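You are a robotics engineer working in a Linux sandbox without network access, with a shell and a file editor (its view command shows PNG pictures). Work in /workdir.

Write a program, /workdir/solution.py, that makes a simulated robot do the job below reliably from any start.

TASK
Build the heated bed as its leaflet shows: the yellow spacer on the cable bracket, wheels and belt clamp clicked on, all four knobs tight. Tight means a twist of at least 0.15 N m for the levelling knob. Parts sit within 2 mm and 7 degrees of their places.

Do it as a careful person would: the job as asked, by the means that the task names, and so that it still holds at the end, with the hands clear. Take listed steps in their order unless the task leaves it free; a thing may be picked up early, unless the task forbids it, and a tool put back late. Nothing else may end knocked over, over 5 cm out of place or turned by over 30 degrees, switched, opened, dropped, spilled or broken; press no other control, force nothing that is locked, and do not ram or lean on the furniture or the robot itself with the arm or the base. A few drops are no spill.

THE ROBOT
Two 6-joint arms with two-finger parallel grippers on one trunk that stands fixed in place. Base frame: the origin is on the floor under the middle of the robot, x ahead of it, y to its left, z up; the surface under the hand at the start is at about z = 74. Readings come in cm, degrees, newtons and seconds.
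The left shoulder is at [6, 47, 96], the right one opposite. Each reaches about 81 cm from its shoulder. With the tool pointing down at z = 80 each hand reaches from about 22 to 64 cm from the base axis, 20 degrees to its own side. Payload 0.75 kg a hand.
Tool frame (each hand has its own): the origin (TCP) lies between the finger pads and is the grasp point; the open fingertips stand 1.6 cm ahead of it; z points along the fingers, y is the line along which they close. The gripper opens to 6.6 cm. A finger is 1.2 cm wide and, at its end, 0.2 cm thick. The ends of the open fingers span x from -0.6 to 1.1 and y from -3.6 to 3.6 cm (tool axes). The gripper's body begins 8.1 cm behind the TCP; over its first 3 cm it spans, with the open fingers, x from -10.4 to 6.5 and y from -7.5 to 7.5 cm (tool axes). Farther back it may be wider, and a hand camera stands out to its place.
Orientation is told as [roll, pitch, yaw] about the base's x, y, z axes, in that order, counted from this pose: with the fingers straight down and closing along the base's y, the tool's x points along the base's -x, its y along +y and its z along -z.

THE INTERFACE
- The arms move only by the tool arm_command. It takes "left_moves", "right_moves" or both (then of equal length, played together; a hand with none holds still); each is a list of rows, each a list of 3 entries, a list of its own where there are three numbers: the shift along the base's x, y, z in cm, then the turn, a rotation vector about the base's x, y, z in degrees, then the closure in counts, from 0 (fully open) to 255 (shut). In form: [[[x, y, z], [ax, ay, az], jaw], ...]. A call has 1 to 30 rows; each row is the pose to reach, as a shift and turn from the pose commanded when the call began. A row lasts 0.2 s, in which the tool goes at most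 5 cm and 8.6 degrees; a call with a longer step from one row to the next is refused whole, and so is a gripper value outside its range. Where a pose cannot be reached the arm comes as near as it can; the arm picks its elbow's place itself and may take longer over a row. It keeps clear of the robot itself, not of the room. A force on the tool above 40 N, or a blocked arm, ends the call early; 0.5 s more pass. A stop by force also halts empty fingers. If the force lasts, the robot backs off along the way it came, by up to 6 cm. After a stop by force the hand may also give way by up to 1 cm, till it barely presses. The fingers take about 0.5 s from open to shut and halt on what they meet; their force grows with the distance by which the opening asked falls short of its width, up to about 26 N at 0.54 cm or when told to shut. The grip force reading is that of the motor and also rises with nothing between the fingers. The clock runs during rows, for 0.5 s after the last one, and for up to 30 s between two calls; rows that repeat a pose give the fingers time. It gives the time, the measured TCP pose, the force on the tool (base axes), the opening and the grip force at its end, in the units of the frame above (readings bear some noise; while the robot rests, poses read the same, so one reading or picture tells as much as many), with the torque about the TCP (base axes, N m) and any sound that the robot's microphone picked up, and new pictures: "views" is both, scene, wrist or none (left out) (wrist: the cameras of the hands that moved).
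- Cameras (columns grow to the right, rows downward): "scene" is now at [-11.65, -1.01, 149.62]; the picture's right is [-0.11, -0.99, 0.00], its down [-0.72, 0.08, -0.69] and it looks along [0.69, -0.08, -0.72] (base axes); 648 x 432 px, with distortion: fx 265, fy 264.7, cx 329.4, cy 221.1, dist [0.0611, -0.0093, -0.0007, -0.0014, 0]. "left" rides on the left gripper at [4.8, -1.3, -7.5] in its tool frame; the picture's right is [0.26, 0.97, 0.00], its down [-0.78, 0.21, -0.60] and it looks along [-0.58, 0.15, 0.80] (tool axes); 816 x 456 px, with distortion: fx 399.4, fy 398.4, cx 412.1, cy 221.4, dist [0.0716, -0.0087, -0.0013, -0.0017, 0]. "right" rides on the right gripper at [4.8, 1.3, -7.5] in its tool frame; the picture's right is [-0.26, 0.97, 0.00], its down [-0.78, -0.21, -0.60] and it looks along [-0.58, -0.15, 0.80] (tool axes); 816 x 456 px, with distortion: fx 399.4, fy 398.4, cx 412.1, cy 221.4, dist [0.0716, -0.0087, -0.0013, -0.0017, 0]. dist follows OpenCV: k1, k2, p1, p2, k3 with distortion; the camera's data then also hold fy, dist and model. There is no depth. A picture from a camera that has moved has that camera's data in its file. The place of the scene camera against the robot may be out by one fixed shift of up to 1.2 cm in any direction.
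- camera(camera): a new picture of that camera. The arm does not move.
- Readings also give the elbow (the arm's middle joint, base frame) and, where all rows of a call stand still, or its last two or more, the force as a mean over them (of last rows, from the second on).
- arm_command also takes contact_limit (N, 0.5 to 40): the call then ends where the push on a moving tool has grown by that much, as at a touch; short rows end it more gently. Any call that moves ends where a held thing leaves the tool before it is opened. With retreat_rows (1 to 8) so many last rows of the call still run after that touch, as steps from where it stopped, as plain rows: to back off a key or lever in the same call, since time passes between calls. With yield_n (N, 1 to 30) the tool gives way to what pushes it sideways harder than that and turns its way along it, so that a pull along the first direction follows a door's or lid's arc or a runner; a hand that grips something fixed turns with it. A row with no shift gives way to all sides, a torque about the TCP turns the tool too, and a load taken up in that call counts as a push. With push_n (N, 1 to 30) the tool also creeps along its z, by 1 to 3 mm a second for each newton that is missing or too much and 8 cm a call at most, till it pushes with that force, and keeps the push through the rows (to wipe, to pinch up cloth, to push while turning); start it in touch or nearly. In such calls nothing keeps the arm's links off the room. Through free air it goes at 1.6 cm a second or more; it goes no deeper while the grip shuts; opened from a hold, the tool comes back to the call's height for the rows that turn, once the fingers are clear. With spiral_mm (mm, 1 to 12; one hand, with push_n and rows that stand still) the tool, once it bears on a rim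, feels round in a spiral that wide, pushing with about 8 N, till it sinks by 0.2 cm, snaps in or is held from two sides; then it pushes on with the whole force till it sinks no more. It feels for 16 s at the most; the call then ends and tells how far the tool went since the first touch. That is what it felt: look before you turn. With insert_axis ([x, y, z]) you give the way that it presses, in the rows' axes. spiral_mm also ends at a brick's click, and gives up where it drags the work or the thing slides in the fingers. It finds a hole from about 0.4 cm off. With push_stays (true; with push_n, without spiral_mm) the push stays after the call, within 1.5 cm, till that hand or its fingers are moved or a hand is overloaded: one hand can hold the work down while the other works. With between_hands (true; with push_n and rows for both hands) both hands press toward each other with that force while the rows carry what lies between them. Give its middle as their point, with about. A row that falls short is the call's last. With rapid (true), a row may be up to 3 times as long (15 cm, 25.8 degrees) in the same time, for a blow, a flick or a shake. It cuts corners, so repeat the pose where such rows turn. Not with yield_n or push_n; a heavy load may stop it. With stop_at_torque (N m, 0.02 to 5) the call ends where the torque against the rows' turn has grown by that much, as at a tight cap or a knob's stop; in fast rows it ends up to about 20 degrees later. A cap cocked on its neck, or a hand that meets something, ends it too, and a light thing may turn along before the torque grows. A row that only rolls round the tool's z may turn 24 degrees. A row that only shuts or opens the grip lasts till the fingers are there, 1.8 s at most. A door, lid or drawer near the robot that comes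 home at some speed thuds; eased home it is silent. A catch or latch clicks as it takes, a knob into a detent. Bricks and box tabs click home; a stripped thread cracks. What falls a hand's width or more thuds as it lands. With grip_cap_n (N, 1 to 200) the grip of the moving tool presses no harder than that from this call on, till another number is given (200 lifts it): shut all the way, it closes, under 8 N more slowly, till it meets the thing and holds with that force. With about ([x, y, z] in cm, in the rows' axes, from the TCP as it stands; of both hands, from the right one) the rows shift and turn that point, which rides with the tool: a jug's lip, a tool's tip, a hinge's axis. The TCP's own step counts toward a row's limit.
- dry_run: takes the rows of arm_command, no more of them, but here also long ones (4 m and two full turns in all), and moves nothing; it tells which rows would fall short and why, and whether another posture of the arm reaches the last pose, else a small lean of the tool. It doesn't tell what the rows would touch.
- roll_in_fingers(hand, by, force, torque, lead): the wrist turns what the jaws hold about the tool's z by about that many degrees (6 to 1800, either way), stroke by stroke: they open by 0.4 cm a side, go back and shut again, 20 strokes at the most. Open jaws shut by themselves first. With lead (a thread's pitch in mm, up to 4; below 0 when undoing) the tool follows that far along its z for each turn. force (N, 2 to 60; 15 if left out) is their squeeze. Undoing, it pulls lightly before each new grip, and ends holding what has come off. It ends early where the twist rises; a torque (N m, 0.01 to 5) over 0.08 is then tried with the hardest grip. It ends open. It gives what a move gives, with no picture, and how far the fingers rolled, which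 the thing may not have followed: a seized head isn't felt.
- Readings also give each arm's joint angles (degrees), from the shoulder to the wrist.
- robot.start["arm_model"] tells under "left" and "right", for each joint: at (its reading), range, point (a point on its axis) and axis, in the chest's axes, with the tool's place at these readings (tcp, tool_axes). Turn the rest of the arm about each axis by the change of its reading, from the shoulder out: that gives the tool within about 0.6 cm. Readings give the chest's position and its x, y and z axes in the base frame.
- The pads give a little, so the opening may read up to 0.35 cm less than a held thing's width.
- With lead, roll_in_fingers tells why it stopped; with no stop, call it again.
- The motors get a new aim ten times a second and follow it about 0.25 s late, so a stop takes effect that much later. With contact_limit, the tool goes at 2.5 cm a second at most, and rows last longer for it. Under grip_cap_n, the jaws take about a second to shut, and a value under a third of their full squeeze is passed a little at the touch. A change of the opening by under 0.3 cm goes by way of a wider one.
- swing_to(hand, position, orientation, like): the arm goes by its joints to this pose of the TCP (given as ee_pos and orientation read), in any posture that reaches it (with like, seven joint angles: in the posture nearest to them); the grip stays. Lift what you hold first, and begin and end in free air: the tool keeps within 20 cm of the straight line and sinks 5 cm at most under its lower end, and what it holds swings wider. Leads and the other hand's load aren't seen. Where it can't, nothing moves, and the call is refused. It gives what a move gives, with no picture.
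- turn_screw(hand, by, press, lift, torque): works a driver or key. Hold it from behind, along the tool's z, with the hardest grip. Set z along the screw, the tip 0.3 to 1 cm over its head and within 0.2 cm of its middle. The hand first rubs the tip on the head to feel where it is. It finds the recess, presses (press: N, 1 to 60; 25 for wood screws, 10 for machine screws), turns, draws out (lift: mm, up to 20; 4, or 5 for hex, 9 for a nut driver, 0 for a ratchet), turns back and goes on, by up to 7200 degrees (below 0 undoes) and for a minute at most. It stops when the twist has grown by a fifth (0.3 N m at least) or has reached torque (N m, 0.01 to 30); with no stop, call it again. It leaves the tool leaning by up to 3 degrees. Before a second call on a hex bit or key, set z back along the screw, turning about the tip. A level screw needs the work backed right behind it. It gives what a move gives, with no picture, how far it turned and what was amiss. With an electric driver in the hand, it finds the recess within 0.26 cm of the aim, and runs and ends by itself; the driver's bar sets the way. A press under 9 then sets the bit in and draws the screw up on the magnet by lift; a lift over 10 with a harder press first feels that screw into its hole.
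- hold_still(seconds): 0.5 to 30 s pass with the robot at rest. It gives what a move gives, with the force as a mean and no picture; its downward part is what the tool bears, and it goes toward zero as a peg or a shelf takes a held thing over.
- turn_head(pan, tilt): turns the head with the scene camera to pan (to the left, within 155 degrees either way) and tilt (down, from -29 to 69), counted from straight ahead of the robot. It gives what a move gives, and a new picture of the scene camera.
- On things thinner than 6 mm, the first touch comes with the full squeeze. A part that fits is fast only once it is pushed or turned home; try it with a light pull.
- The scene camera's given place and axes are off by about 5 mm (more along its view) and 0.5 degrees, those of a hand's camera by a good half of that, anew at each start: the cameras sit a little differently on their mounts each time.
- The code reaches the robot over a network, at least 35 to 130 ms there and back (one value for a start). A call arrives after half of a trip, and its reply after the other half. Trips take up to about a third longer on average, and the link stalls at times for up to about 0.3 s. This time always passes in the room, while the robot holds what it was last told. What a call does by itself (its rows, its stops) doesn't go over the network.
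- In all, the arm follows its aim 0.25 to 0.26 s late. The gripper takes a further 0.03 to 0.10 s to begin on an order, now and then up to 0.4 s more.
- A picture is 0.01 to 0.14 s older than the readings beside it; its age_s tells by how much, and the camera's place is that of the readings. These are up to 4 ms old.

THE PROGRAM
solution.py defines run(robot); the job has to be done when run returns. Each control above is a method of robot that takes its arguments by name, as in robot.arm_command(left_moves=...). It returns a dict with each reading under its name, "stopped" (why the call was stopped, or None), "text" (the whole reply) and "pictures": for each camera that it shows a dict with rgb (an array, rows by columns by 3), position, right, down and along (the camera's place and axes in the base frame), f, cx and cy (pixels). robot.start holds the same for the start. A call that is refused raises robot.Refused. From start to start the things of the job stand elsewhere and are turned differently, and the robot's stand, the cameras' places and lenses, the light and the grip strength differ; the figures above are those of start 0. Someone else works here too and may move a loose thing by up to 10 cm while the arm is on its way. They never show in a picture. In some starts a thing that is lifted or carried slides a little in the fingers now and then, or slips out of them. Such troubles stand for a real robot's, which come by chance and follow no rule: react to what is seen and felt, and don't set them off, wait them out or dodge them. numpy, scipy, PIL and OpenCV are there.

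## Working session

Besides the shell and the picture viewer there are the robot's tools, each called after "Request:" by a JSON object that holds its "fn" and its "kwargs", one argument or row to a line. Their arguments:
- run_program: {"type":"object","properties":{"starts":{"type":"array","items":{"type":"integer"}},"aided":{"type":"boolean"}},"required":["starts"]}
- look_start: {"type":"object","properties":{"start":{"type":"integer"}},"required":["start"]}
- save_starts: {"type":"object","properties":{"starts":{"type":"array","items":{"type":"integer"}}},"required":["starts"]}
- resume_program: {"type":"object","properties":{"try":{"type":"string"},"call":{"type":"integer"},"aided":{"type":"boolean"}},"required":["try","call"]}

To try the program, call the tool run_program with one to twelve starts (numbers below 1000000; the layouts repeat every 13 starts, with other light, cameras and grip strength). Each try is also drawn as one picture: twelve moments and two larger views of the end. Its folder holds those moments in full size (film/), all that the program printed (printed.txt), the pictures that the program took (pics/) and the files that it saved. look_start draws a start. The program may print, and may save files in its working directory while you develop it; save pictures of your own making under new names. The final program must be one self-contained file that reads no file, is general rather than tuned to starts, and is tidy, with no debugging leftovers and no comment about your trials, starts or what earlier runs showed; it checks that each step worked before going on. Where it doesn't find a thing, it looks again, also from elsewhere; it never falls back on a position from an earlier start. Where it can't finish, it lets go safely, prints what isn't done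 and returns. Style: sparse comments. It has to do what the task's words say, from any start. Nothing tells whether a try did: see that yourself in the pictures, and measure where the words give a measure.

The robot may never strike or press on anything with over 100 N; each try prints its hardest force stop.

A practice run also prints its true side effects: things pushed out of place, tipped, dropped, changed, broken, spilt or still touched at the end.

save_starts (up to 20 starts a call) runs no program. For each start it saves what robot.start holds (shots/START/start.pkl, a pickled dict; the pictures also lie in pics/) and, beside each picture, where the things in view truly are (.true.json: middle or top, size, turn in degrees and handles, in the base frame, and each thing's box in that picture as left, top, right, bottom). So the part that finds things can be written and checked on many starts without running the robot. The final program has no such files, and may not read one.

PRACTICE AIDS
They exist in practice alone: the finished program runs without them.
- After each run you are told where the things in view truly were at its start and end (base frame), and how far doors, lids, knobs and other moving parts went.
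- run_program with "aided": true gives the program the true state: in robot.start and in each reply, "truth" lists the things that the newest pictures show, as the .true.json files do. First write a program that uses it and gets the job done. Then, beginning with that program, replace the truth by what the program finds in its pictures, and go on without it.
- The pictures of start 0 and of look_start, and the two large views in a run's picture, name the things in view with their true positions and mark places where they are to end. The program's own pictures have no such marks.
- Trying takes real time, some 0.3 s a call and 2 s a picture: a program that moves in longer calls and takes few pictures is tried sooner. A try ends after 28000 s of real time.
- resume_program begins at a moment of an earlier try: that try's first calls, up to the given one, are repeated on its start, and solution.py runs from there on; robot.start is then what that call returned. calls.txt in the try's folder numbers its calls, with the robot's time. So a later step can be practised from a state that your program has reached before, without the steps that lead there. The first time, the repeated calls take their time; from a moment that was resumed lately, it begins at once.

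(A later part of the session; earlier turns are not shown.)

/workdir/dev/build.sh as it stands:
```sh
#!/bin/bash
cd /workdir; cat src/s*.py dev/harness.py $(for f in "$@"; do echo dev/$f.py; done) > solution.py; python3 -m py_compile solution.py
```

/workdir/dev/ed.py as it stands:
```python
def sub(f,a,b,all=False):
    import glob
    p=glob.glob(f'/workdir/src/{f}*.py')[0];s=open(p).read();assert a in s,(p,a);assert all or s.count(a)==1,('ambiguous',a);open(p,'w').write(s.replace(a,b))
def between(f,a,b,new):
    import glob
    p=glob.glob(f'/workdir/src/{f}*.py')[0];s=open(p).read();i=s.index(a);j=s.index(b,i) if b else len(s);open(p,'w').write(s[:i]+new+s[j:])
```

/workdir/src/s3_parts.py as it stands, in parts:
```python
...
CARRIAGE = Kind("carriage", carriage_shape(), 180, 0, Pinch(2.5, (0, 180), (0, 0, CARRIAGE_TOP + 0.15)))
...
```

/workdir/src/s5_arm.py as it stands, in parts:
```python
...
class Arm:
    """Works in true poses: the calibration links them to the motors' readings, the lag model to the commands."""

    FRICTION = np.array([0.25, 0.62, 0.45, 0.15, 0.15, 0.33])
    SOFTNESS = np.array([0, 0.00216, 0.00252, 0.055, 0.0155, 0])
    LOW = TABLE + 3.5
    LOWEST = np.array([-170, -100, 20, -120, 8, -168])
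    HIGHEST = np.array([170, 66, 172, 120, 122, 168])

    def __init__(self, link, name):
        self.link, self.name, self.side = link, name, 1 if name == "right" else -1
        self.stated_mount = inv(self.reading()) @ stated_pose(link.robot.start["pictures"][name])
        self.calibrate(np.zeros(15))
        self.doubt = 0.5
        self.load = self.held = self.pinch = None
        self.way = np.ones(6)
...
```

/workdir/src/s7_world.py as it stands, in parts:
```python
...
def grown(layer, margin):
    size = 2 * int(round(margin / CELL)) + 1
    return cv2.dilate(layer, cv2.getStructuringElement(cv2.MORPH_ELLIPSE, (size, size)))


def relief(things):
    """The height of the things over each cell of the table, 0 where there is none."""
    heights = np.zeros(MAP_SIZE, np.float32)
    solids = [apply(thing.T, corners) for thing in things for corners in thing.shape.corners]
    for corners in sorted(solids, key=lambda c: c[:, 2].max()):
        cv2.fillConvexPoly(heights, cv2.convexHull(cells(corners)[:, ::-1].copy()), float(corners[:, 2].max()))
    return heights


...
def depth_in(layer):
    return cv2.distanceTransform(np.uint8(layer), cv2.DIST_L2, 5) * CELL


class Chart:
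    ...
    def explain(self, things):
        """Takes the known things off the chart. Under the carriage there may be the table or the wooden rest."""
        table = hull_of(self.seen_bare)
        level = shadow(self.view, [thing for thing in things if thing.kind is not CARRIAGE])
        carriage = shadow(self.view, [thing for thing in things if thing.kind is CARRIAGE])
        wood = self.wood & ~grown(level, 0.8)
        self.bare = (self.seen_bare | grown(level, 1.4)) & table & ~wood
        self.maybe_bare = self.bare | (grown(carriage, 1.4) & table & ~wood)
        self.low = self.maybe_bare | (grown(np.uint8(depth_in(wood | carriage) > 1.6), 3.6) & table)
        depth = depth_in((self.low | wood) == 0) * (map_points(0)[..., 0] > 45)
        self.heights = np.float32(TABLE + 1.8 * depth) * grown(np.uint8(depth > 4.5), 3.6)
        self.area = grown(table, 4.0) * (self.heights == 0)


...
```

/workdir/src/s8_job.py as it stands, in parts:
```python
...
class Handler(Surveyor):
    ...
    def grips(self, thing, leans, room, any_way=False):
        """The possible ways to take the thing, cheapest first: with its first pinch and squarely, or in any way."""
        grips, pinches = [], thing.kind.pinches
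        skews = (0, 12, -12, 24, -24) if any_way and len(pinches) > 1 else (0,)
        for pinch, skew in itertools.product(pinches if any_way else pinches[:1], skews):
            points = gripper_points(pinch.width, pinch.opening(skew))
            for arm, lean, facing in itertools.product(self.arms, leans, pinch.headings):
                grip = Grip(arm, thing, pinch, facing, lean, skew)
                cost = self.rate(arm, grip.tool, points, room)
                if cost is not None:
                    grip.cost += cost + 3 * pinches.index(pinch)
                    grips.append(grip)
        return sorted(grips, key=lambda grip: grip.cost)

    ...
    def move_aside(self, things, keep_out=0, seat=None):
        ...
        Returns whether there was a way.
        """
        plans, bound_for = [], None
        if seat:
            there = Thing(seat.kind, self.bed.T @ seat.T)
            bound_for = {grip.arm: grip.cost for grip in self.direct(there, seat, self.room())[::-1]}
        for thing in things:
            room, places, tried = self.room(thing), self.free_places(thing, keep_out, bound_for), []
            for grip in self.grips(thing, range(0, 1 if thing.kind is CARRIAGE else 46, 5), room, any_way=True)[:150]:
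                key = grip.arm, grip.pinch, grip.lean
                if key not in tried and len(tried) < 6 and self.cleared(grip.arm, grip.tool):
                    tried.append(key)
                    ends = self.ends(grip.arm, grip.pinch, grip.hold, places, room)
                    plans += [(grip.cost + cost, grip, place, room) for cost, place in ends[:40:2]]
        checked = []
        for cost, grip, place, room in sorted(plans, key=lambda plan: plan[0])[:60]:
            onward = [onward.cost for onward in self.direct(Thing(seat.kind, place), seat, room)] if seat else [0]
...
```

View /workdir/pics/a.png

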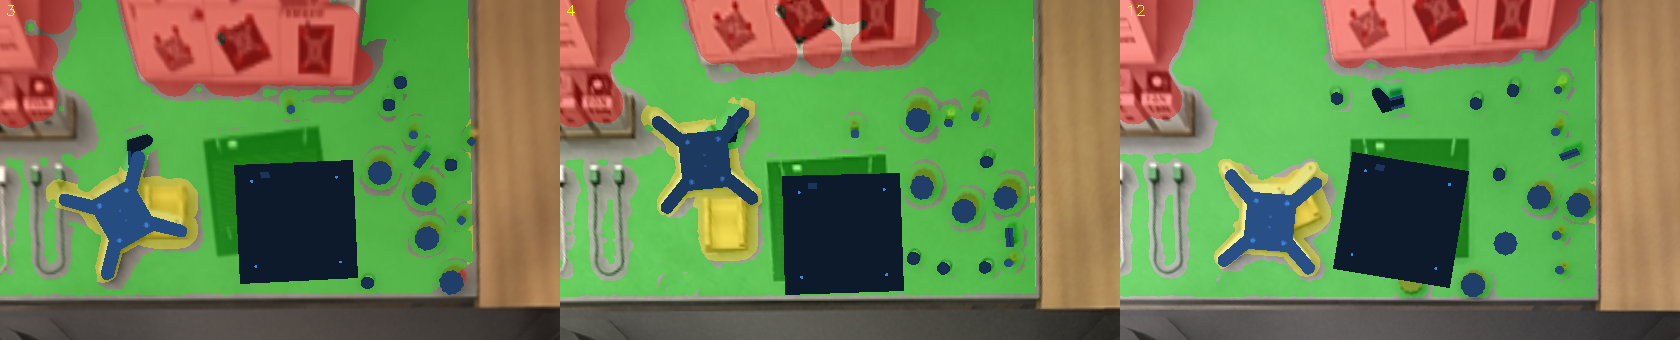

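```bash
cd /workdir/dev && python3 - <<'E'
from ed import *
sub('s7','''def relief(things):''','''def closed(layer, margin):
    return 1 - grown(1 - grown(layer, margin), margin)


def relief(things):''')
sub('s7','''        self.bare = (self.seen_bare | grown(level, 1.4)) & table & ~wood
''','''        self.bare = closed(self.seen_bare | grown(level, 1.4), 0.4) & table & ~wood
''')
sub('s7','''        self.low = self.maybe_bare | (grown(np.uint8(depth_in(wood | carriage) > 1.6), 3.6) & table)
''','''        self.low = closed(self.maybe_bare | (grown(np.uint8(depth_in(wood | carriage) > 1.6), 3.6) & table), 1.0)
''')
sub('s5','HIGHEST = np.array([170, 66, 172','HIGHEST = np.array([170, 69, 172')
sub('s8','skews = (0, 12, -12, 24, -24) if','skews = (0, 12, -12, 24, -24, 36, -36) if')
sub('s8','range(0, 1 if thing.kind is CARRIAGE else 46, 5)','range(0, 1 if thing.kind is CARRIAGE else 51, 5)')
E
grep -n "closed" ../src/*.py | head -20; export OMP_NUM_THREADS=1 OPENBLAS_NUM_THREADS=1; (python3 mock.py 3 12 > /tmp/m1.txt 2>&1 &  python3 mock.py 4 > /tmp/m2.txt 2>&1; wait); cat /tmp/m1.txt /tmp/m2.txt | cut -c1-1300
```

```text
../src/s2_shape.py:11:    closed = abs(sweep) >= 360
../src/s2_shape.py:12:    a = np.radians(start + np.linspace(0, sweep, count, endpoint=not closed))
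../src/s2_shape.py:53:    def loop(self, corners, z, count, closed=True, **kind):
../src/s2_shape.py:55:        for k in range(len(corners) - (not closed)):
../src/s3_parts.py:44:        shape.loop(arm[:2] * mirror, CARRIAGE_TOP, 12, closed=False)
../src/s3_parts.py:45:        shape.loop(arm[1:-1] * mirror, CARRIAGE_TOP, 1, closed=False)
../src/s3_parts.py:46:        shape.loop(arm[-2:] * mirror, CARRIAGE_TOP, 12, closed=False)
../src/s3_parts.py:52:        shape.loop(arm[0] * [[sign, 1], [sign, -1]], CARRIAGE_TOP, 20, closed=False)
../src/s3_parts.py:53:        shape.loop(arm[-1] * [[1, sign], [-1, sign]], CARRIAGE_TOP, 24, closed=False)
../src/s3_parts.py:66:        shape.loop(outline[:2], z, 6, closed=False)
../src/s3_parts.py:67:        shape.loop(outline[1:-2], z, 1, closed=False)
../src/s3_parts.py:68:        shape.loop(outline[-3:], z, 7, closed=False)
../src/s3_parts.py:136:def gripper_points(closed, opened):
../src/s3_parts.py:141:               for y in np.linspace(closed / 2, opened / 2 + min(0.2 + 0.39 * back, 2.3), 6)]
../src/s7_world.py:24:def closed(layer, margin):
../src/s7_world.py:149:        self.bare = closed(self.seen_bare | grown(level, 1.4), 0.4) & table & ~wood
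../src/s7_world.py:151:        self.low = closed(self.maybe_bare | (grown(np.uint8(depth_in(wood | carriage) > 1.6), 3.6) & table), 1.0)
3 18s pull r0 [-6.5 -5. ] -> 39.6,-0.4,-4 | aside carr l0/0/0 [41. 34.]->[41.2 31.  75.8] | br:l-10c18 | or:r0c6 | aside yell r0/0/0 [ 56. -35.]->[34.   1.  74.3] | ye:l0c5 | or:r5c12 | aside oran l50/0/0 [62.  1.]->[ 40.  -15.8  74. ] | or:r0c5 | ca:l0c4 | wh:r10c19 | wh:r0c7 | wh:r15c23 | aside whee r25/0/0 [ 67. -21.]->[ 56.8 -30.2  74. ] | wh:r0c5 | be:r0c10 | kn:r0c0 | aside knob r0/0/0 [ 36. -26.]->[29.8 -0.8 74.3] | kn:l0c2 | aside knob r0/0/0 [ 49. -17.]->[30.4 -0.8 74.3] | kn:l0c2 | kn:r0c0
12 27s aside knob r0/0/0 [27.  1.]->[ 32.8 -18.2  74. ] | pull r10 [-5.5  0.5] -> 40.0,2.7,-9 | aside brac l45/24/0 [64.  5.]->[54.4 29.5 74. ] | br:l10c19 | aside yell r15/0/0 [ 66. -29.]->[37.   2.8 74.3] | ye:l0c6 | or:r0c6 | or:r0c5 | aside oran r0/0/0 [ 30. -29.]->[32.8  0.4 74.3] | or:l0c5 | ca:l0c5 | wh:r5c11 | aside whee l20/0/0 [64. 16.]->[56.8 28.6 74. ] | wh:l0c5 | aside whee r20/0/0 [ 66. -20.]->[ 53.2 -21.8  74. ] | wh:r0c5 | aside whee r25/0/0 [ 63. -12.]->[ 53.2 -20.6  74. ] | wh:r10c17 | be:r10c27 | aside knob r0/0/0 [ 27. -12.]->[30.4  2.8 74.3] | kn:l0c2 | kn:r0c0 | kn:r0c1 | aside knob r0/0/0 [ 43. -33.]->[30.4  4.  74.3] | kn:l0c2
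4 17s pull r0 [-3.  -2.5] -> 37.2,2.3,-1 | aside carr l0/0/0 [52. 30.]->[41.2 29.8 75.8] | br:l0c4 | or:r0c5 | aside yell r5/0/0 [ 59. -19.]->[37.   2.8 74.3] | ye:l0c5 | or:r5c11 | aside oran r30/0/0 [57. -0.]->[41.2  7.6 74.3] | or:l0c5 | ca:l0c2 | wh:r0c8 | wh:r15c22 | wh:r0c5 | wh:r5c11 | be:r0c10 | kn:r0c0 | aside knob r0/0/0 [ 42. -22.]->[28.   1.6 74.3] | kn:l0c2 | kn:r0c1 | aside knob r15/0/0 [ 60. -13.]->[27.4  2.2 74.3] | kn:l0c3
```

```bash
cd /workdir && sed -i 's/^def closed(layer, margin):/def bridged(layer, margin):/; s/self.bare = closed(/self.bare = bridged(/; s/self.low = closed(/self.low = bridged(/' src/s7_world.py && dev/build.sh w
```

```text
(no output)
```

Request:
{"fn": "run_program", "kwargs": {
  "starts": [0,1,7,12]
}}

```text
start 0: the program ran to its end; ended at 1195 s after 604 calls; force stops 0; side effects: none; picture: runs/024_start0/film.png
truly, at the start (base frame, cm): heated bed plate middle [36.0, 4.5, 75.8], turned -91.0 degrees; cable bracket middle [53.1, 14.9, 74.7], turned -87.0 degrees; short bed spacer middle [57.4, 9.3, 74.7], turned -109.0 degrees; tall bed spacer middle [60.5, -21.3, 74.9], turned -31.0 degrees; tall bed spacer middle [52.4, 4.3, 74.9], turned 23.0 degrees; tall bed spacer middle [47.5, -18.6, 74.9], turned -135.0 degrees; bed carriage middle [44.9, 32.7, 76.2], turned -95.0 degrees; rail wheel middle [43.4, -12.3, 74.5], turned -124.0 degrees; rail wheel middle [34.3, -12.8, 74.5], turned 86.0 degrees; rail wheel middle [49.9, -24.7, 74.5], turned -108.0 degrees; rail wheel middle [43.2, -26.3, 74.5], turned -156.0 degrees; belt clamp middle [54.5, -28.5, 74.7], turned -38.0 degrees; levelling knob middle [26.0, -23.7, 74.7], turned -173.0 degrees; levelling knob middle [24.5,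 -33.2, 74.7], turned 155.0 degrees; levelling knob middle [60.3, -7.2, 74.7], turned 77.0 degrees; levelling knob middle [37.8, -37.1, 74.7], turned -100.0 degrees
truly, at the end (base frame, cm): heated bed plate middle [36.5, 5.2, 75.8], turned -96.0 degrees; cable bracket middle [47.5, 11.2, 75.0], turned -95.0 degrees; bed carriage middle [36.5, 5.3, 77.1], turned -95.0 degrees; rail wheel middle [32.8, 8.7, 77.7], turned -128.0 degrees; rail wheel middle [40.2, 1.8, 77.7], turned 95.0 degrees; rail wheel middle [40.7, 8.0, 77.7], turned 126.0 degrees; rail wheel middle [32.2, 2.5, 77.7], turned -129.0 degrees; belt clamp middle [36.5, 5.3, 77.2], turned -96.0 degrees; levelling knob middle [44.1, -4.1, 77.6], turned -71.0 degrees; levelling knob middle [24.5, -33.2, 74.7], turned 155.0 degrees; levelling knob middle [60.3, -7.2, 74.7], turned 77.0 degrees; levelling knob middle [37.8, -37.1, 74.7], turned -100.0 degrees; green lead middle [32.4, 49.0, 74.3]; white lead middle [32.4, 60.5, 74.3]; green plug middle [43.3, 51.4, 74.5], turned -90.0 degrees; green plug middle [43.3, 46.6, 74.5], turned -90.0 degrees
Trouble: the plate is not where it was seen
Trouble: knob 2 does not sit in its place
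Trouble: the knob is not where it was seen
Trouble: the knob is not where it was seen
Trouble: the knob is not where it was seen
Trouble: the knob is not where it was seen
Trouble: the knob is not where it was seen
Trouble: the knob is not where it was seen
Trouble: the knob is not where it was seen
Trouble: the knob is not where it was seen
Trouble: the knob is not where it was seen
Trouble: the knob is not where it was seen
Trouble: the knob is not where it was seen
Not done: knob 1, knob 2, knob 3, knob 4

start 1: the program ran to its end; ended at 1424 s after 661 calls; force stops 0; side effects: none; picture: runs/024_start1/film.png
truly, at the start (base frame, cm): heated bed plate middle [39.9, -0.9, 75.8], turned -92.0 degrees; cable bracket middle [59.4, 18.6, 74.7], turned -22.0 degrees; short bed spacer middle [62.6, -17.3, 74.7], turned -178.0 degrees; tall bed spacer middle [60.8, -12.6, 74.9], turned 35.0 degrees; tall bed spacer middle [49.2, -20.9, 74.9], turned -75.0 degrees; tall bed spacer middle [49.9, -28.2, 74.9], turned 167.0 degrees; bed carriage middle [41.4, 27.9, 76.4], turned 77.0 degrees; rail wheel middle [23.7, -4.6, 74.5], turned -8.0 degrees; rail wheel middle [41.2, -29.0, 74.5], turned 65.0 degrees; rail wheel middle [63.5, -23.9, 74.5], turned -21.0 degrees; rail wheel middle [45.6, -34.4, 74.5], turned 99.0 degrees; belt clamp middle [37.6, -22.2, 74.7], turned -159.0 degrees; levelling knob middle [23.8, -19.3, 74.7], turned -105.0 degrees; levelling knob middle [25.8, -28.9, 74.7], turned -66.0 degrees; levelling knob middle [34.4, -34.0, 74.7], turned -98.0 degrees; levelling knob middle [57.0, -25.6, 74.7], turned -58.0 degrees
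truly, at the end (base frame, cm): heated bed plate middle [39.9, -0.9, 75.8], turned -92.0 degrees; cable bracket middle [55.7, 24.8, 74.7], turned -106.0 degrees; short bed spacer middle [62.6, -17.3, 74.7], turned -178.0 degrees; tall bed spacer middle [60.8, -12.6, 74.9], turned 35.0 degrees; tall bed spacer middle [49.2, -20.9, 74.9], turned -75.0 degrees; tall bed spacer middle [49.9, -28.2, 74.9], turned 167.0 degrees; bed carriage middle [41.4, 27.9, 76.4], turned 77.0 degrees; rail wheel middle [23.7, -4.6, 74.5], turned -8.0 degrees; rail wheel middle [41.2, -29.0, 74.5], turned 65.0 degrees; rail wheel middle [63.5, -23.9, 74.5], turned -21.0 degrees; rail wheel middle [45.6, -34.4, 74.5], turned 99.0 degrees; belt clamp middle [37.6, -22.2, 74.7], turned -159.0 degrees; levelling knob middle [23.8, -19.3, 74.7], turned -105.0 degrees; levelling knob middle [25.8, -28.9, 74.7], turned -66.0 degrees; levelling knob middle [34.4, -34.0, 74.7], turned -98.0 degrees; levelling knob middle [57.0, -25.6, 74.7], turned -58.0 degrees
Trouble: the plate is not where it was seen
Trouble: the plate is not where it was seen
Trouble: the plate is not where it was seen
Trouble: the plate is not where it was seen
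Trouble: the plate is not where it was seen
Trouble: the plate is not where it was seen
Trouble: the plate is not where it was seen
Trouble: the plate is not where it was seen
Trouble: the plate is not where it was seen
Trouble: the plate is not where it was seen
Trouble: the plate is not where it was seen
Trouble: the plate is not where it was seen
Trouble: the plate is not where it was seen
Not done: the bracket, the yellow spacer, orange spacer 1, orange spacer 2, orange spacer 3, the carriage, wheel 1, wheel 2, wheel 3, wheel 4, the belt clamp, knob 1, knob 2, knob 3, knob 4

start 7: the program ran to its end; ended at 1067 s after 481 calls; force stops 0; side effects: none; picture: runs/024_start7/film.png
truly, at the start (base frame, cm): heated bed plate middle [44.0, -9.0, 75.8], turned -90.0 degrees; cable bracket middle [62.4, 6.7, 74.7], turned -19.0 degrees; short bed spacer middle [63.2, -20.9, 74.7], turned -103.0 degrees; tall bed spacer middle [64.5, -30.3, 74.9], turned 61.0 degrees; tall bed spacer middle [49.2, -40.1, 74.9], turned 157.0 degrees; tall bed spacer middle [60.4, -3.8, 74.9], turned 147.0 degrees; bed carriage middle [55.1, 19.3, 76.5], turned 26.0 degrees; rail wheel middle [66.3, -14.3, 74.5], turned 71.0 degrees; rail wheel middle [65.1, -39.4, 74.5], turned 164.0 degrees; rail wheel middle [49.6, -24.5, 74.5], turned 103.0 degrees; rail wheel middle [42.2, -35.9, 74.5], turned -150.0 degrees; belt clamp middle [56.1, -37.0, 74.7], turned 145.0 degrees; levelling knob middle [27.7, -25.2, 74.7], turned 98.0 degrees; levelling knob middle [38.4, -27.1, 74.7], turned -76.0 degrees; levelling knob middle [55.7, -28.3, 74.7], turned -159.0 degrees; levelling knob middle [33.0, -40.7, 74.7], turned 58.0 degrees
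truly, at the end (base frame, cm): heated bed plate middle [44.0, -9.0, 75.8], turned -90.0 degrees; cable bracket middle [62.4, 6.7, 74.7], turned -19.0 degrees; short bed spacer middle [63.2, -20.9, 74.7], turned -103.0 degrees; tall bed spacer middle [64.5, -30.3, 74.9], turned 61.0 degrees; tall bed spacer middle [49.2, -40.1, 74.9], turned 157.0 degrees; tall bed spacer middle [60.4, -3.8, 74.9], turned 147.0 degrees; bed carriage middle [55.1, 19.3, 76.5], turned 26.0 degrees; rail wheel middle [66.3, -14.3, 74.5], turned 71.0 degrees; rail wheel middle [65.1, -39.4, 74.5], turned 164.0 degrees; rail wheel middle [49.6, -24.5, 74.5], turned 103.0 degrees; rail wheel middle [42.2, -35.9, 74.5], turned -150.0 degrees; belt clamp middle [56.1, -37.0, 74.7], turned 145.0 degrees; levelling knob middle [27.7, -25.2, 74.7], turned 98.0 degrees; levelling knob middle [38.4, -27.1, 74.7], turned -76.0 degrees; levelling knob middle [55.7, -28.3, 74.7], turned -159.0 degrees; levelling knob middle [33.0, -40.7, 74.7], turned 58.0 degrees
Trouble: the carriage is in the plate's way
Trouble: the carriage is in the plate's way
Trouble: the carriage is in the plate's way
Trouble: the carriage is in the plate's way
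Trouble: the carriage is in the plate's way
Trouble: the carriage is in the plate's way
Trouble: the carriage is in the plate's way
Trouble: the carriage is in the plate's way
Trouble: the carriage is in the plate's way
Trouble: the carriage is in the plate's way
Trouble: the carriage is in the plate's way
Trouble: the carriage is in the plate's way
Trouble: the carriage is in the plate's way
Not done: the bracket, the yellow spacer, orange spacer 1, orange spacer 2, orange spacer 3, the carriage, wheel 1, wheel 2, wheel 3, wheel 4, the belt clamp, knob 1, knob 2, knob 3, knob 4

start 12: the program ran to its end; ended at 1319 s after 625 calls; force stops 0; side effects: none; picture: runs/024_start12/film.png
truly, at the start (base frame, cm): heated bed plate middle [44.0, 1.0, 75.8], turned -90.0 degrees; cable bracket middle [64.2, 5.3, 74.7], turned -167.0 degrees; short bed spacer middle [65.9, -28.7, 74.7], turned 9.0 degrees; tall bed spacer middle [57.5, -28.2, 74.9], turned 79.0 degrees; tall bed spacer middle [29.9, -29.0, 74.9], turned -164.0 degrees; tall bed spacer middle [36.8, -28.4, 74.9], turned -8.0 degrees; bed carriage middle [39.5, 28.9, 76.6], turned 85.0 degrees; rail wheel middle [64.2, 15.5, 74.5], turned -78.0 degrees; rail wheel middle [63.2, -12.3, 74.5], turned 47.0 degrees; rail wheel middle [65.8, -19.7, 74.5], turned 165.0 degrees; rail wheel middle [49.0, -16.9, 74.5], turned -58.0 degrees; belt clamp middle [53.0, -31.0, 74.7], turned -161.0 degrees; levelling knob middle [26.9, -11.7, 74.7], turned -164.0 degrees; levelling knob middle [27.2, 0.7, 74.7], turned -150.0 degrees; levelling knob middle [44.4, -24.9, 74.7], turned 63.0 degrees; levelling knob middle [42.9, -32.8, 74.7], turned -162.0 degrees
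truly, at the end (base frame, cm): heated bed plate middle [39.9, 2.1, 75.8], turned -98.0 degrees; cable bracket middle [55.9, 28.1, 74.7], turned -106.0 degrees; short bed spacer middle [65.9, -28.7, 74.7], turned 9.0 degrees; tall bed spacer middle [57.5, -28.2, 74.9], turned 79.0 degrees; tall bed spacer middle [29.9, -29.0, 74.9], turned -164.0 degrees; tall bed spacer middle [36.8, -28.4, 74.9], turned -8.0 degrees; bed carriage middle [39.5, 28.9, 76.6], turned 85.0 degrees; rail wheel middle [64.2, 15.5, 74.5], turned -78.0 degrees; rail wheel middle [63.2, -12.3, 74.5], turned 47.0 degrees; rail wheel middle [65.8, -19.7, 74.5], turned 165.0 degrees; rail wheel middle [49.0, -16.9, 74.5], turned -58.0 degrees; belt clamp middle [53.0, -31.0, 74.7], turned -161.0 degrees; levelling knob middle [26.9, -11.7, 74.7], turned -164.0 degrees; levelling knob middle [32.8, -18.4, 74.7], turned 180.0 degrees; levelling knob middle [44.4, -24.9, 74.7], turned 63.0 degrees; levelling knob middle [42.9, -32.8, 74.7], turned -162.0 degrees
Trouble: the plate is not where it was seen
Trouble: the plate is not where it was seen
Trouble: the plate is not where it was seen
Trouble: the plate is not where it was seen
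Trouble: the plate is not where it was seen
Trouble: the plate is not where it was seen
Trouble: the plate is not where it was seen
Trouble: the bracket is not where it was seen
Trouble: the plate is not where it was seen
Trouble: the plate is not where it was seen
Trouble: the plate is not where it was seen
Trouble: the plate is not where it was seen
Trouble: the plate is not where it was seen
Not done: the bracket, the yellow spacer, orange spacer 1, orange spacer 2, orange spacer 3, the carriage, wheel 1, wheel 2, wheel 3, wheel 4, the belt clamp, knob 1, knob 2, knob 3, knob 4
```

```bash
cd /workdir && grep -v "land\|calib \|lowered\|turned" runs/024_start0/out.txt | cut -c1-190 | head -150
```

```text
[18]  calibration 7 [ 0.01  0.18 -0.27 -0.57 -1.57 -3.44 -0.19 -0.17  0.59 -0.43  0.11  0.07  0.    0.    0.03] [0.6 1.3 1.8 1.9 1.9 1.4 1.5]
[34]  calibration 7 [-1.14 -0.17  0.48  2.31 -1.02  3.72  0.26  0.03 -0.34  0.07 -0.3   0.05  0.04 -0.07  0.09] [0.6 1.3 1.8 1.9 1.9 1.4 1.5 1.8 2.2 1.6 2.1 1.1 2.3 2. ]
[39]  carriage? [46.2 33.  74.5] [(0.84, 424), (0.3, 413)]
[60] SURVEY car[45.5 32.6] bra[53.5 14.8] yel[57.9  9.1] ora[ 48.  -18.5] ora[53.   4.2] ora[ 61.  -21.5] whe[ 43.9 -12.5] whe[ 34.6 -13. ] whe[ 43.5 -26.1] whe[ 50.1 -24.6] bel[ 54.8 -28.8]
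[60] MOUNT the bracket left lean 5 [53.51 14.77 74.7 ] 10 t 139.5
[63]   track bracket [ 0.   -0.02  0.02  0.12  0.62  0.28] 0.89 81
[67]   gripped 2.08 tips [ 0.02 -0.11  0.05]
[70]   load [-0.03 -0.03 -0.03 -0.46 -0.01 -0.01] 0.86 89
[70]   bed [ 0.01 -0.    0.   -0.   -0.    0.09] 0.98 13
[70]   bed [ 0.01 -0.    0.   -0.   -0.    0.09] 0.98 13
[70] TROUBLE the plate is not where it was seen t 160.2
[75]   bed [0.02 0.01 0.   0.12 0.15 0.03] 0.6 858
[78]   load [ 0.01  0.   -0.01 -0.    0.05 -0.06] 0.86 90
[85]   track bracket [ 0.01 -0.02  0.02  0.34  0.3  -0.2 ] 0.9 90
[89]  carriage? [46.2 33.  74.5] [(0.83, 424), (0.3, 409)]
[105] SURVEY car[45.5 32.6] bra[58.2 32.4] yel[57.9  9.2] ora[ 47.9 -18.6] ora[ 60.8 -21.4] ora[52.9  4.2] whe[ 43.8 -12.2] whe[ 34.5 -13. ] whe[ 43.6 -26.1] whe[ 50.1 -24.7] bel[ 54.8 -28.8
[105] MOUNT the bracket left lean 0 [58.23 32.37 74.7 ] 2 t 237.9
[107]   track bracket [ 0.04 -0.19  0.02 -0.21  0.5  -0.43] 0.84 63
[110]   gripped 2.08 tips [ 0.07  0.11 -0.01]
[113]   load [-0.02 -0.05 -0.03 -0.56  0.07 -0.42] 0.82 90
[113]   bed [ 0.05 -0.    0.   -0.   -0.    0.01] 0.98 17
[116]   load [ 0.   -0.   -0.01  0.23  0.31 -0.03] 0.79 90
[116]   bed [-0.03 -0.09 -0.01  0.02 -0.01 -0.18] 0.92 32
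[121]   peck 1 [ 0.03  0.02  2.7  -0.2   0.09  0.44] [ 1.2 -0.8  2.2] IN
[128]   bed [ 0.01 -0.11 -0.    0.06  0.01  0.  ] 0.92 54
[128]  SEAT the bracket [-0.05  0.03 -0.03  0.08  0.51  1.42] 0.69 52 t 282.4
[128] MOUNT orange spacer 1 right lean 0 [ 47.86 -18.59  74.9 ] 7 t 282.4
[131]   track orange spacer [-0.03 -0.23  0.01 -0.07 -0.6  -0.  ] 0.87 69
[134]   gripped 1.43 tips [0.06 0.19 0.03]
[137]   load [-0.08 -0.01 -0.03 -1.   -0.52 -0.01] 0.75 64
[137]   bed [-0.1   0.   -0.05  0.1  -0.02  0.06] 0.51 205
[141]   load [-0.   -0.02 -0.    0.76 -0.02  0.01] 0.66 65
[141]   bed [-0.01 -0.   -0.02  0.08 -0.01  0.02] 0.52 139
[142]   peck 1 [ 0.05  0.05  2.87 -0.49 -0.82  0.  ] [2.2 0.4 2.3] IN
[148]   bed [-0.   -0.01 -0.03  0.14 -0.01 -0.15] 0.59 153
[148]  SEAT orange spacer 1 [-0.05 -0.01  0.3   0.06 -0.63  0.01] 0.92 55 t 320.6
[148] MOUNT the yellow spacer left lean 15 [57.88  9.18 74.75] 24 t 320.6
[151]   track yellow spacer [-0.02 -0.02  0.04 -0.3  -0.68  0.  ] 0.78 70
[153]   gripped 1.45 tips [ 0.16 -0.1   0.08]
[156]   load [-0.13 -0.03 -0.05 -0.51 -1.4   0.07] 0.73 61
[156]   bed [ 0.04  0.08  0.01 -0.07  0.02  0.02] 0.81 291
[159]   load [-0.    0.    0.    0.01 -0.12 -0.  ] 0.59 61
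[159]   bed [ 0.    0.02 -0.   -0.07  0.02 -0.06] 0.78 200
[160]   peck 1 [ 0.11 -0.1   2.96  0.06 -0.56  0.09] [-1.1  0.7  8.4] BLOCKED
[162]   load [-0.01  0.    0.01 -0.13  0.06  0.02] 0.64 61
[162]   bed [-0.24  0.17  0.02 -0.    0.05  0.95] 0.8 203
[166]   peck 2 [-0.03  0.02  2.38  0.67  0.29 -0.56] [ 1.5 -2.6  2.9] IN
[172]   bed [ 0.01 -0.05  0.03  0.11  0.11  0.32] 0.72 286
[172]  SEAT the yellow spacer [-0.04  0.05  0.12 -1.1  -1.19  0.01] 0.94 57 t 368.0
[172] MOUNT orange spacer 2 right lean 10 [ 60.8  -21.42  74.9 ] 16 t 368.0
[175]   track orange spacer [-0.03 -0.15 -0.01 -0.32 -0.9   0.  ] 0.89 68
[177]   gripped 1.5 tips [0.12 0.04 0.07]
[181]   load [-0.02 -0.09  0.18  3.33 -0.92 -0.3 ] 0.74 67
[181]   bed [-0.09  0.13  0.07  0.06  0.07 -0.16] 0.72 516
[185]   load [-0.01  0.    0.01 -0.15 -0.05  0.01] 0.75 67
[185]   bed [-0.    0.01  0.08  0.02  0.06  0.02] 0.7 459
[186]   peck 1 [ 0.03  0.05  2.7  -0.42 -0.63  0.7 ] [0.  1.3 2.9] IN
[192]   bed [ 0.02 -0.    0.06  0.06  0.07 -0.05] 0.63 877
[192]  SEAT orange spacer 2 [ 0.03 -0.06  0.1   0.52 -0.69  0.07] 0.89 55 t 405.3
[192] MOUNT orange spacer 3 left lean 15 [52.88  4.23 74.9 ] 22 t 405.3
[195]   track orange spacer [-0.06  0.01  0.04 -0.41 -0.54  0.  ] 0.81 69
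[197]   gripped 1.4 tips [ 0.16 -0.1   0.03]
[201]   load [ 0.02 -0.02 -0.07 -0.67 -0.92  0.1 ] 0.78 63
[201]   bed [ 0.09 -0.01 -0.01 -0.01  0.01  0.03] 0.83 558
[205]   load [ 0.   -0.   -0.    0.09 -0.09 -0.01] 0.75 63
[205]   bed [ 0.    0.04  0.02 -0.01 -0.04  0.03] 0.81 450
[206]   peck 1 [ 0.08 -0.06  2.79  0.03 -0.26  0.02] [ 0.2 -2.3  2.4] IN
[212]   bed [ 0.11 -0.14  0.   -0.03  0.03  0.1 ] 0.84 824
[212]  SEAT orange spacer 3 [-0.06  0.14  0.19 -0.9  -0.93 -0.06] 0.9 60 t 444.6
[212] MOUNT the carriage left lean 0 [45.5  32.57 76.08] 5 t 444.6
[214]   track carriage [-0.04  0.02  0.04 -0.04  0.15  0.11] 0.79 218
[216]   track carriage [ 0.01  0.03 -0.01 -0.26  0.19 -0.29] 0.78 210
[220]   gripped 2.52 tips [ 0.13 -0.01 -0.03]
[223]   load [-0.04  0.02 -0.02  0.29  0.07  0.14] 0.65 103
[223]   bed [-0.08  0.   -0.04  0.08  0.01  0.05] 0.99 37
[228]   load [-0.   -0.   -0.   -0.01 -0.19  0.02] 0.71 103
[228]   bed [ 0.03 -0.14 -0.    0.17 -0.05 -0.04] 0.88 74
[232]   peck 1 [ 0.    0.02  0.91 -0.58  0.12  0.23] [ 0.8 -1.8  1.4] IN
[237]   bed [-0.    0.01 -0.05  0.17 -0.03 -0.19] 0.79 237
[237]  SEAT the carriage [-0.04 -0.    0.03 -0.2   0.05  0.05] 0.77 199 t 492.1
[239] MOUNT wheel 2 right lean 5 [ 34.54 -13.01  74.5 ] 12 t 498.4
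[241]   track wheel [ 0.1   0.18 -0.   -0.02  0.05 -0.  ] 0.8 110
[244]   gripped 2.19 tips [ 0.07  0.03 -0.05]
[247]   load [-0.04 -0.03  0.    0.26 -0.26 -0.01] 0.77 102
[247]   bed [-0.01 -0.11  0.01  0.08 -0.02  0.08] 0.73 346
[250]   load [-0.   -0.   -0.    0.01 -0.08 -0.  ] 0.76 103
[250]   bed [-0.05 -0.   -0.   -0.01 -0.04 -0.02] 0.67 295
[251]   peck 1 [ 0.06  0.01  0.48  0.04  0.07 -0.16] [0.2 0.2 2.2] IN
[257]   bed [ 0.06  0.    0.01  0.04  0.09 -0.04] 0.68 444
[257]  SEAT wheel 2 [ 0.   -0.    0.02 -0.27 -0.14  0.  ] 0.86 110 t 528.8
[257] MOUNT wheel 3 right lean 0 [ 43.56 -26.12  74.5 ] 6 t 528.8
[259]   track wheel [-0.09 -0.39 -0.01  0.01  0.04 -0.  ] 0.72 110
[261]   gripped 2.19 tips [ 0.06  0.2  -0.04]
[265]   load [-0.04 -0.03  0.04  0.53  0.   -0.  ] 0.8 102
[265]   bed [ 0.03  0.12 -0.03  0.39 -0.06  0.17] 0.65 521
[269]   load [ 0.    0.   -0.   -0.04 -0.01  0.  ] 0.81 102
[269]   bed [-0.04  0.02 -0.02  0.4   0.    0.04] 0.6 439
[272]   peck 1 [ 0.02 -0.01  0.42 -0.43 -0.68  0.51] [ 0.6 -0.2  2.3] IN
[278]   bed [ 0.04 -0.02 -0.03  0.28  0.18 -0.04] 0.63 717
[278]  SEAT wheel 3 [-0.02 -0.01  0.07 -0.07  0.11  0.01] 0.85 110 t 567.9
[278] MOUNT wheel 1 right lean -15 [ 50.07 -24.65  74.5 ] 30 t 567.9
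[280]   track wheel [ 0.04 -0.24 -0.01 -0.06 -0.07 -0.  ] 0.93 109
[282]   gripped 2.25 tips [-0.06 -0.13  0.15]
[285]   load [-0.03 -0.04  0.06  0.6  -0.35  0.09] 0.74 103
[285]   bed [-0.05  0.    0.03  0.14  0.02 -0.13] 0.68 521
[289]   load [-0.   -0.    0.    0.05 -0.07  0.01] 0.76 104
[289]   bed [-0.    0.    0.02  0.15  0.08 -0.02] 0.65 433
[290]   peck 1 [-0.02 -0.    0.38  0.74  0.51 -0.68] [ 0.3 -0.4  1.6] IN
[296]   bed [ 0.02  0.01 -0.01  0.22  0.1   0.09] 0.67 839
[296]  SEAT wheel 1 [ 0.    0.01  0.03 -0.01 -0.04 -0.  ] 0.95 108 t 602.5
[296] MOUNT wheel 4 right lean 5 [ 43.85 -12.24  74.5 ] 14 t 602.5
[298]   track wheel [-0.13 -0.17 -0.   -0.03  0.1   0.  ] 0.81 110
[300]   gripped 2.23 tips [-0.04  0.12 -0.06]
[304]   load [-0.04 -0.03  0.03  0.08 -0.16 -0.  ] 0.79 106
[304]   bed [ 0.06  0.01  0.03  0.14  0.15 -0.03] 0.68 426
[310]   load [ 0.    0.    0.   -0.02  0.03  0.  ] 0.78 106
[310]   bed [-0.    0.02  0.05  0.11  0.04 -0.  ] 0.61 353
[313]   peck 1 [ 0.07  0.1   1.   -0.04 -0.59  0.16] [2.6 5.8 4.6] BLOCKED
[315]   load [-0.01 -0.    0.01  0.09 -0.13 -0.  ] 0.79 106
[315]   bed [-0.01 -0.02  0.04  0.13  0.09 -0.02] 0.63 361
[320]   peck 2 [-0.02  0.01  0.81 -0.08 -0.53  0.28] [0.2 1.4 2.2] BLOCKED
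[322]   load [ 0.    0.   -0.   -0.04  0.04  0.  ] 0.79 106
[322]   bed [-0.04 -0.07  0.03  0.17  0.02  0.18] 0.61 361
[325]   peck 3 [ 0.13  0.13  1.02  0.01 -0.58  0.1 ] [-1.7 -2.7  4. ] BLOCKED
[327]   load [-0.   -0.    0.    0.08 -0.05 -0.  ] 0.79 106
[327]   bed [ 0.   -0.01  0.04  0.15  0.03 -0.01] 0.63 369
[330]   peck 4 [ 0.05  0.2   1.    0.07 -0.37  0.04] [ 3.   7.5 10. ] BLOCKED
[332]   load [ 0.    0.   -0.    0.04  0.13 -0.  ] 0.78 107
[332]   bed [ 0.01  0.02  0.03  0.22 -0.   -0.02] 0.6 351
[335]   peck 5 [-0.01  0.13  1.02 -0.09 -0.21 -0.04] [-2.4 -4.3  7.2] BLOCKED
[337]   load [-0.    0.    0.   -0.07  0.    0.  ] 0.78 106
[337]   bed [ 0.   -0.01  0.04  0.18 -0.   -0.  ] 0.61 354
[338]   peck 6 [-0.02  0.14  0.99 -0.01 -0.14 -0.04] [-2.  -3.5  6.3] BLOCKED
[340]   load [-0.   -0.    0.    0.03 -0.03 -0.  ] 0.78 106
[340]   bed [ 0.01  0.    0.04  0.19 -0.01  0.04] 0.62 351
[342]   peck 7 [-0.01 -0.03  0.59 -0.55 -0.15  0.02] [-0.4 -0.6  2. ] IN
[349]   bed [ 0.03  0.02  0.03  0.16  0.09 -0.05] 0.64 550
[349]  SEAT wheel 4 [-0.01 -0.01  0.02 -0.1   0.02  0.  ] 0.84 110 t 714.6
[349] MOUNT the belt clamp right lean 5 [ 54.84 -28.85  74.7 ] 18 t 714.6
[351]   track belt clamp [-0.08  0.01 -0.03 -1.88  0.23  0.08] 0.71 101
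[354]   gripped 1.32 tips [ 0.   -0.    0.03]
[357]   load [-0.07 -0.04  0.1   0.37  1.18  0.51] 0.64 98
[357]   bed [-0.08 -0.05 -0.    0.23  0.16  0.08] 0.69 332
[361]   load [-0.02 -0.01  0.07 -0.26 -0.1   0.09] 0.67 98
[361]   bed [0.   0.   0.02 0.19 0.23 0.03] 0.68 321
[366]   peck 1 [-0.04  0.02  0.26  0.53  0.12 -0.21] [1.1 1.3 2.3] IN
[372]   bed [ 0.01 -0.02  0.03  0.15  0.21 -0.03] 0.68 657
[372]  SEAT the belt clamp [-0.08 -0.02  0.08 -1.42  1.27 -0.47] 0.91 99 t 761.9
[373] MOUNT knob 2 right lean 0 [ 26.24 -23.76  74.7 ] 2 t 761.9
[375]   track knob [ 0.01  0.05  0.1   0.26 -0.33  0.07] 0.74 142
```

```bash
cd /workdir && sed -n '/MOUNT knob 2/,$p' runs/024_start0/out.txt | grep -v "land\|calib \|lowered" | cut -c1-170 | head -95; sed -n '/MOUNT wheel 4/,/SEAT wheel 4/p' runs/024_start0/out.txt | grep "land\|peck" | cut -c1-150
```

```text
[373] MOUNT knob 2 right lean 0 [ 26.24 -23.76  74.7 ] 2 t 761.9
[375]   track knob [ 0.01  0.05  0.1   0.26 -0.33  0.07] 0.74 142
[378]   gripped 4.46 tips [ 0.1   0.24 -0.07]
[381]   load [-0.3  -0.   -0.06 -0.8  -1.    0.01] 0.73 140
[381]   bed [-0.09 -0.07 -0.01  0.13  0.26  0.11] 0.72 241
[387]   load [ 0.01 -0.   -0.01  0.22  0.13  0.05] 0.73 140
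[387]   bed [ 0.01  0.02 -0.03  0.16  0.06 -0.15] 0.74 136
[388]   peck 1 [-0.04 -0.    0.48 -0.2   0.49 -0.03] [1.9 0.4 5.1] IN
[389]   turned 136 False Tz 0.08 tips [0.02 0.12 0.71] 4.46
[394] STOPPED arm_command stopped in row 7 (right hand): the torque grew by the amount asked; the commanded pose is now the measured one
[394]   turned 246 True Tz -0.1 tips [-0.36 -0.46 -0.  ] 4.3
[395]    twist 0.01
[396]    twist 0.01
[397]    twist 0.08
[398]    twist 0.27
[402]   bed [ 0.73  0.75  0.04 -0.02  0.22 -6.05] 0.54 333
[402]  SEAT knob 2 [-0.05 -0.07  0.46 -0.44  0.14 -5.37] 0.81 142 t 814.1
[402] TROUBLE knob 2 does not sit in its place t 814.1
[408]   bed [ 0.02  0.14 -0.01 -0.16  0.11  0.05] 0.7 1240
[419] SURVEY kno[60.5 -7.5] kno[44.5 -4.3] kno[ 38.1 -37.2] kno[ 24.7 -33.1] missing []
[419] MOUNT knob 2 right lean 0 [44.51 -4.33 77.2 ] 2 t 846.6
[421]   track knob [ 0.07  0.22  0.08  1.48 -2.16 -0.4 ] 0.4 142
[421] TROUBLE the knob is not where it was seen t 850.0
[426]   bed [ 0.02  0.02 -0.01 -0.16  0.14 -0.07] 0.73 1188
[437] SURVEY kno[60.5 -7.5] kno[44.5 -4.3] kno[ 38.1 -37.2] kno[ 24.7 -33.1] missing []
[437] MOUNT knob 2 right lean 0 [44.52 -4.33 77.2 ] 2 t 880.7
[439]   track knob [ 0.07  0.22  0.08  0.9  -2.2  -0.5 ] 0.42 142
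[439] TROUBLE the knob is not where it was seen t 884.2
[444]   bed [ 0.05 -0.02  0.   -0.13  0.06  0.04] 0.72 1192
[455] SURVEY kno[60.5 -7.5] kno[44.5 -4.3] kno[ 38.1 -37.2] kno[ 24.8 -33.1] missing []
[455] MOUNT knob 2 right lean 0 [44.51 -4.33 77.2 ] 2 t 914.2
[457]   track knob [ 0.04  0.21  0.08  1.38 -2.05 -0.3 ] 0.43 142
[457] TROUBLE the knob is not where it was seen t 917.5
[462]   bed [-0.04  0.02 -0.01 -0.13  0.11 -0.03] 0.73 1191
[473] SURVEY kno[60.5 -7.5] kno[44.5 -4.3] kno[ 38.1 -37.2] kno[ 24.8 -33.1] missing []
[473] MOUNT knob 2 right lean 0 [44.5  -4.33 77.2 ] 2 t 948.0
[475]   track knob [ 0.05  0.24  0.09  1.8  -2.1  -0.08] 0.41 142
[475] TROUBLE the knob is not where it was seen t 951.3
[480]   bed [ 0.02 -0.01 -0.   -0.16  0.09  0.  ] 0.72 1189
[491] SURVEY kno[60.4 -7.5] kno[44.5 -4.3] kno[ 38.1 -37.2] kno[ 24.7 -33.1] missing []
[491] MOUNT knob 2 right lean 0 [44.55 -4.34 77.2 ] 2 t 981.7
[493]   track knob [ 0.01  0.26  0.08  1.54 -2.03 -0.03] 0.42 142
[493] TROUBLE the knob is not where it was seen t 985.2
[498]   bed [-0.04  0.    0.01 -0.17  0.11  0.06] 0.73 1190
[509] SURVEY kno[60.4 -7.5] kno[44.5 -4.3] kno[ 38.1 -37.2] kno[ 24.7 -33.1] missing []
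[509] MOUNT knob 2 right lean 0 [44.51 -4.32 77.2 ] 2 t 1015.6
[511]   track knob [ 0.05  0.21  0.08  1.52 -1.72 -0.22] 0.41 142
[511] TROUBLE the knob is not where it was seen t 1019.0
[516]   bed [ 0.04  0.01 -0.   -0.13  0.08 -0.06] 0.74 1191
[527] SURVEY kno[60.5 -7.5] kno[44.5 -4.3] kno[ 38.1 -37.2] kno[ 24.8 -33.1] missing []
[527] MOUNT knob 2 right lean 0 [44.49 -4.33 77.2 ] 2 t 1049.5
[529]   track knob [ 0.07  0.22  0.09  1.77 -1.84 -0.18] 0.42 142
[529] TROUBLE the knob is not where it was seen t 1052.8
[534]   bed [-0.05 -0.02  0.   -0.14  0.11 -0.01] 0.73 1187
[545] SURVEY kno[60.5 -7.5] kno[44.5 -4.3] kno[ 38.1 -37.2] kno[ 24.8 -33.1] missing []
[545] MOUNT knob 2 right lean 0 [44.52 -4.34 77.2 ] 2 t 1083.1
[547]   track knob [ 0.06  0.25  0.08  1.17 -2.11 -0.26] 0.41 142
[547] TROUBLE the knob is not where it was seen t 1086.5
[552]   bed [ 0.02  0.01  0.   -0.19  0.1  -0.  ] 0.73 1190
[563] SURVEY kno[60.5 -7.5] kno[44.5 -4.3] kno[ 38.1 -37.2] kno[ 24.8 -33.1] missing []
[563] MOUNT knob 2 right lean 0 [44.51 -4.3  77.2 ] 2 t 1117.2
[565]   track knob [ 0.08  0.2   0.1   1.71 -2.08 -0.05] 0.41 142
[565] TROUBLE the knob is not where it was seen t 1120.6
[570]   bed [ 0.03  0.01  0.02 -0.14  0.05  0.07] 0.73 1188
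[581] SURVEY kno[60.5 -7.5] kno[44.5 -4.3] kno[ 38.1 -37.2] kno[ 24.7 -33.1] missing []
[581] MOUNT knob 2 right lean 0 [44.49 -4.33 77.2 ] 2 t 1151.0
[583]   track knob [ 0.11  0.24  0.07  1.22 -2.1  -0.19] 0.42 142
[583] TROUBLE the knob is not where it was seen t 1154.4
[588]   bed [-0.02 -0.02 -0.02 -0.18  0.09 -0.05] 0.73 1192
[599] SURVEY kno[60.4 -7.5] kno[44.5 -4.3] kno[ 38.1 -37.2] kno[ 24.7 -33.1] missing []
[599] MOUNT knob 2 right lean 0 [44.49 -4.32 77.2 ] 2 t 1185.1
[601]   track knob [ 0.08  0.2   0.08  1.31 -2.12 -0.42] 0.42 142
[601] TROUBLE the knob is not where it was seen t 1188.5
[299]    land [-0.12 -0.01 -0.09 -0.58  0.01  0.24] 0.9 [ 0.   -0.07 -0.05  0.   -0.1   0.  ]
[305]    land [-0.23  0.13 -0.04 -0.1  -0.17  0.42] 3.7 [ 0.   -0.04  0.02 -0.69  0.05  0.  ]
[306]    land [ 0.07 -0.04 -0.01 -0.81 -0.71  0.31] 1.3 [ 0.   -0.02  0.02  0.23 -0.03  0.  ]
[307]    land [-0.21 -0.1  -0.46 -0.82 -0.04  0.23] 4.0 [ 0.   -0.35 -0.15 -0.39 -0.    0.  ]
[308]    land [ 0.13 -0.07  0.08 -0.76 -0.84  0.3 ] 2.2 [ 0.    0.07  0.01  0.39 -0.09  0.  ]
[309]    land [-0.02 -0.07 -0.49 -0.64 -0.57  0.18] 2.7 [ 0.   -0.45 -0.03  0.    0.22  0.  ]
[310]    land [-0.02 -0.09 -0.51 -0.62 -0.42  0.18] 2.9 [ 0.   -0.45 -0.04  0.    0.19  0.  ]
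[311]    land [-0.07 -0.03 -0.09 -0.49 -0.15  0.13] 1.3 [ 0.   -0.06 -0.04 -0.14 -0.06  0.  ]
[312]    land [ 0.01 -0.03 -0.   -0.49 -0.37  0.11] 0.6 [ 0.   -0.    0.    0.   -0.06  0.  ]
[313]   peck 1 [ 0.07  0.1   1.   -0.04 -0.59  0.16] [2.6 5.8 4.6] BLOCKED
[315]    land [ 0.06  0.03  0.08 -0.35 -0.61  0.14] 1.1 [0.   0.03 0.08 0.   0.01 0.  ]
[316]    land [-0.01 -0.12 -0.36 -0.62 -0.48  0.12] 2.5 [ 0.   -0.29 -0.1   0.12  0.05  0.  ]
[317]    land [ 0.07  0.08  0.2  -0.21 -0.56  0.15] 1.9 [0.   0.12 0.13 0.   0.03 0.  ]
[318]    land [ 0.09  0.19  0.49  0.24 -0.78  0.12] 3.9 [0.   0.35 0.21 0.   0.03 0.  ]
[319]    land [ 0.03  0.06  0.4  -0.07 -0.52  0.24] 2.2 [ 0.    0.35  0.06  0.   -0.17  0.  ]
[320]   peck 2 [-0.02  0.01  0.81 -0.08 -0.53  0.28] [0.2 1.4 2.2] BLOCKED
[322]    land [-0.17 -0.09 -0.27 -0.76 -0.1   0.06] 3.1 [ 0.   -0.19 -0.13 -0.31 -0.09  0.  ]
[323]    land [ 0.1   0.01  0.04 -0.52 -0.76  0.13] 1.5 [ 0.   -0.    0.07  0.24  0.05  0.  ]
[324]    land [-0.03  0.05  0.1  -0.35 -0.4   0.05] 1.0 [ 0.    0.08  0.03  0.   -0.02  0.  ]
[325]   peck 3 [ 0.13  0.13  1.02  0.01 -0.58  0.1 ] [-1.7 -2.7  4. ] BLOCKED
[327]    land [ 0.11  0.07  0.34 -0.15 -0.59  0.07] 2.5 [ 0.    0.26  0.11  0.19 -0.05  0.  ]
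[328]    land [ 0.1   0.01  0.36 -0.33 -0.5  -0.01] 2.3 [ 0.    0.3   0.06  0.22 -0.17  0.  ]
[329]    land [-0.04 -0.02 -0.07 -0.2  -0.23 -0.03] 0.8 [ 0.   -0.04 -0.04  0.   -0.    0.  ]
[330]   peck 4 [ 0.05  0.2   1.    0.07 -0.37  0.04] [ 3.   7.5 10. ] BLOCKED
[332]    land [ 0.02 -0.13 -0.49 -0.76  0.   -0.01] 3.1 [ 0.   -0.43 -0.06  0.19  0.13  0.  ]
[333]    land [ 0.07  0.07  0.27 -0.35 -0.07  0.03] 2.0 [ 0.    0.19  0.14  0.   -0.06  0.  ]
[334]    land [ 0.03 -0.03 -0.09 -0.45 -0.03 -0.  ] 0.8 [ 0.   -0.09  0.03  0.    0.01  0.  ]
[335]   peck 5 [-0.01  0.13  1.02 -0.09 -0.21 -0.04] [-2.4 -4.3  7.2] BLOCKED
[337]    land [ 0.01  0.05 -0.09 -0.37  0.03 -0.01] 0.8 [ 0.   -0.13  0.09  0.    0.12  0.  ]
[338]   peck 6 [-0.02  0.14  0.99 -0.01 -0.14 -0.04] [-2.  -3.5  6.3] BLOCKED
[340]    land [-0.08  0.19 -0.02 -0.28 -0.05 -0.03] 2.9 [ 0.   -0.12  0.19 -0.4   0.22  0.  ]
[341]    land [ 0.    0.05  0.09 -0.59 -0.24 -0.04] 0.8 [ 0.    0.04  0.08  0.   -0.01  0.  ]
[342]   peck 7 [-0.01 -0.03  0.59 -0.55 -0.15  0.02] [-0.4 -0.6  2. ] IN
```

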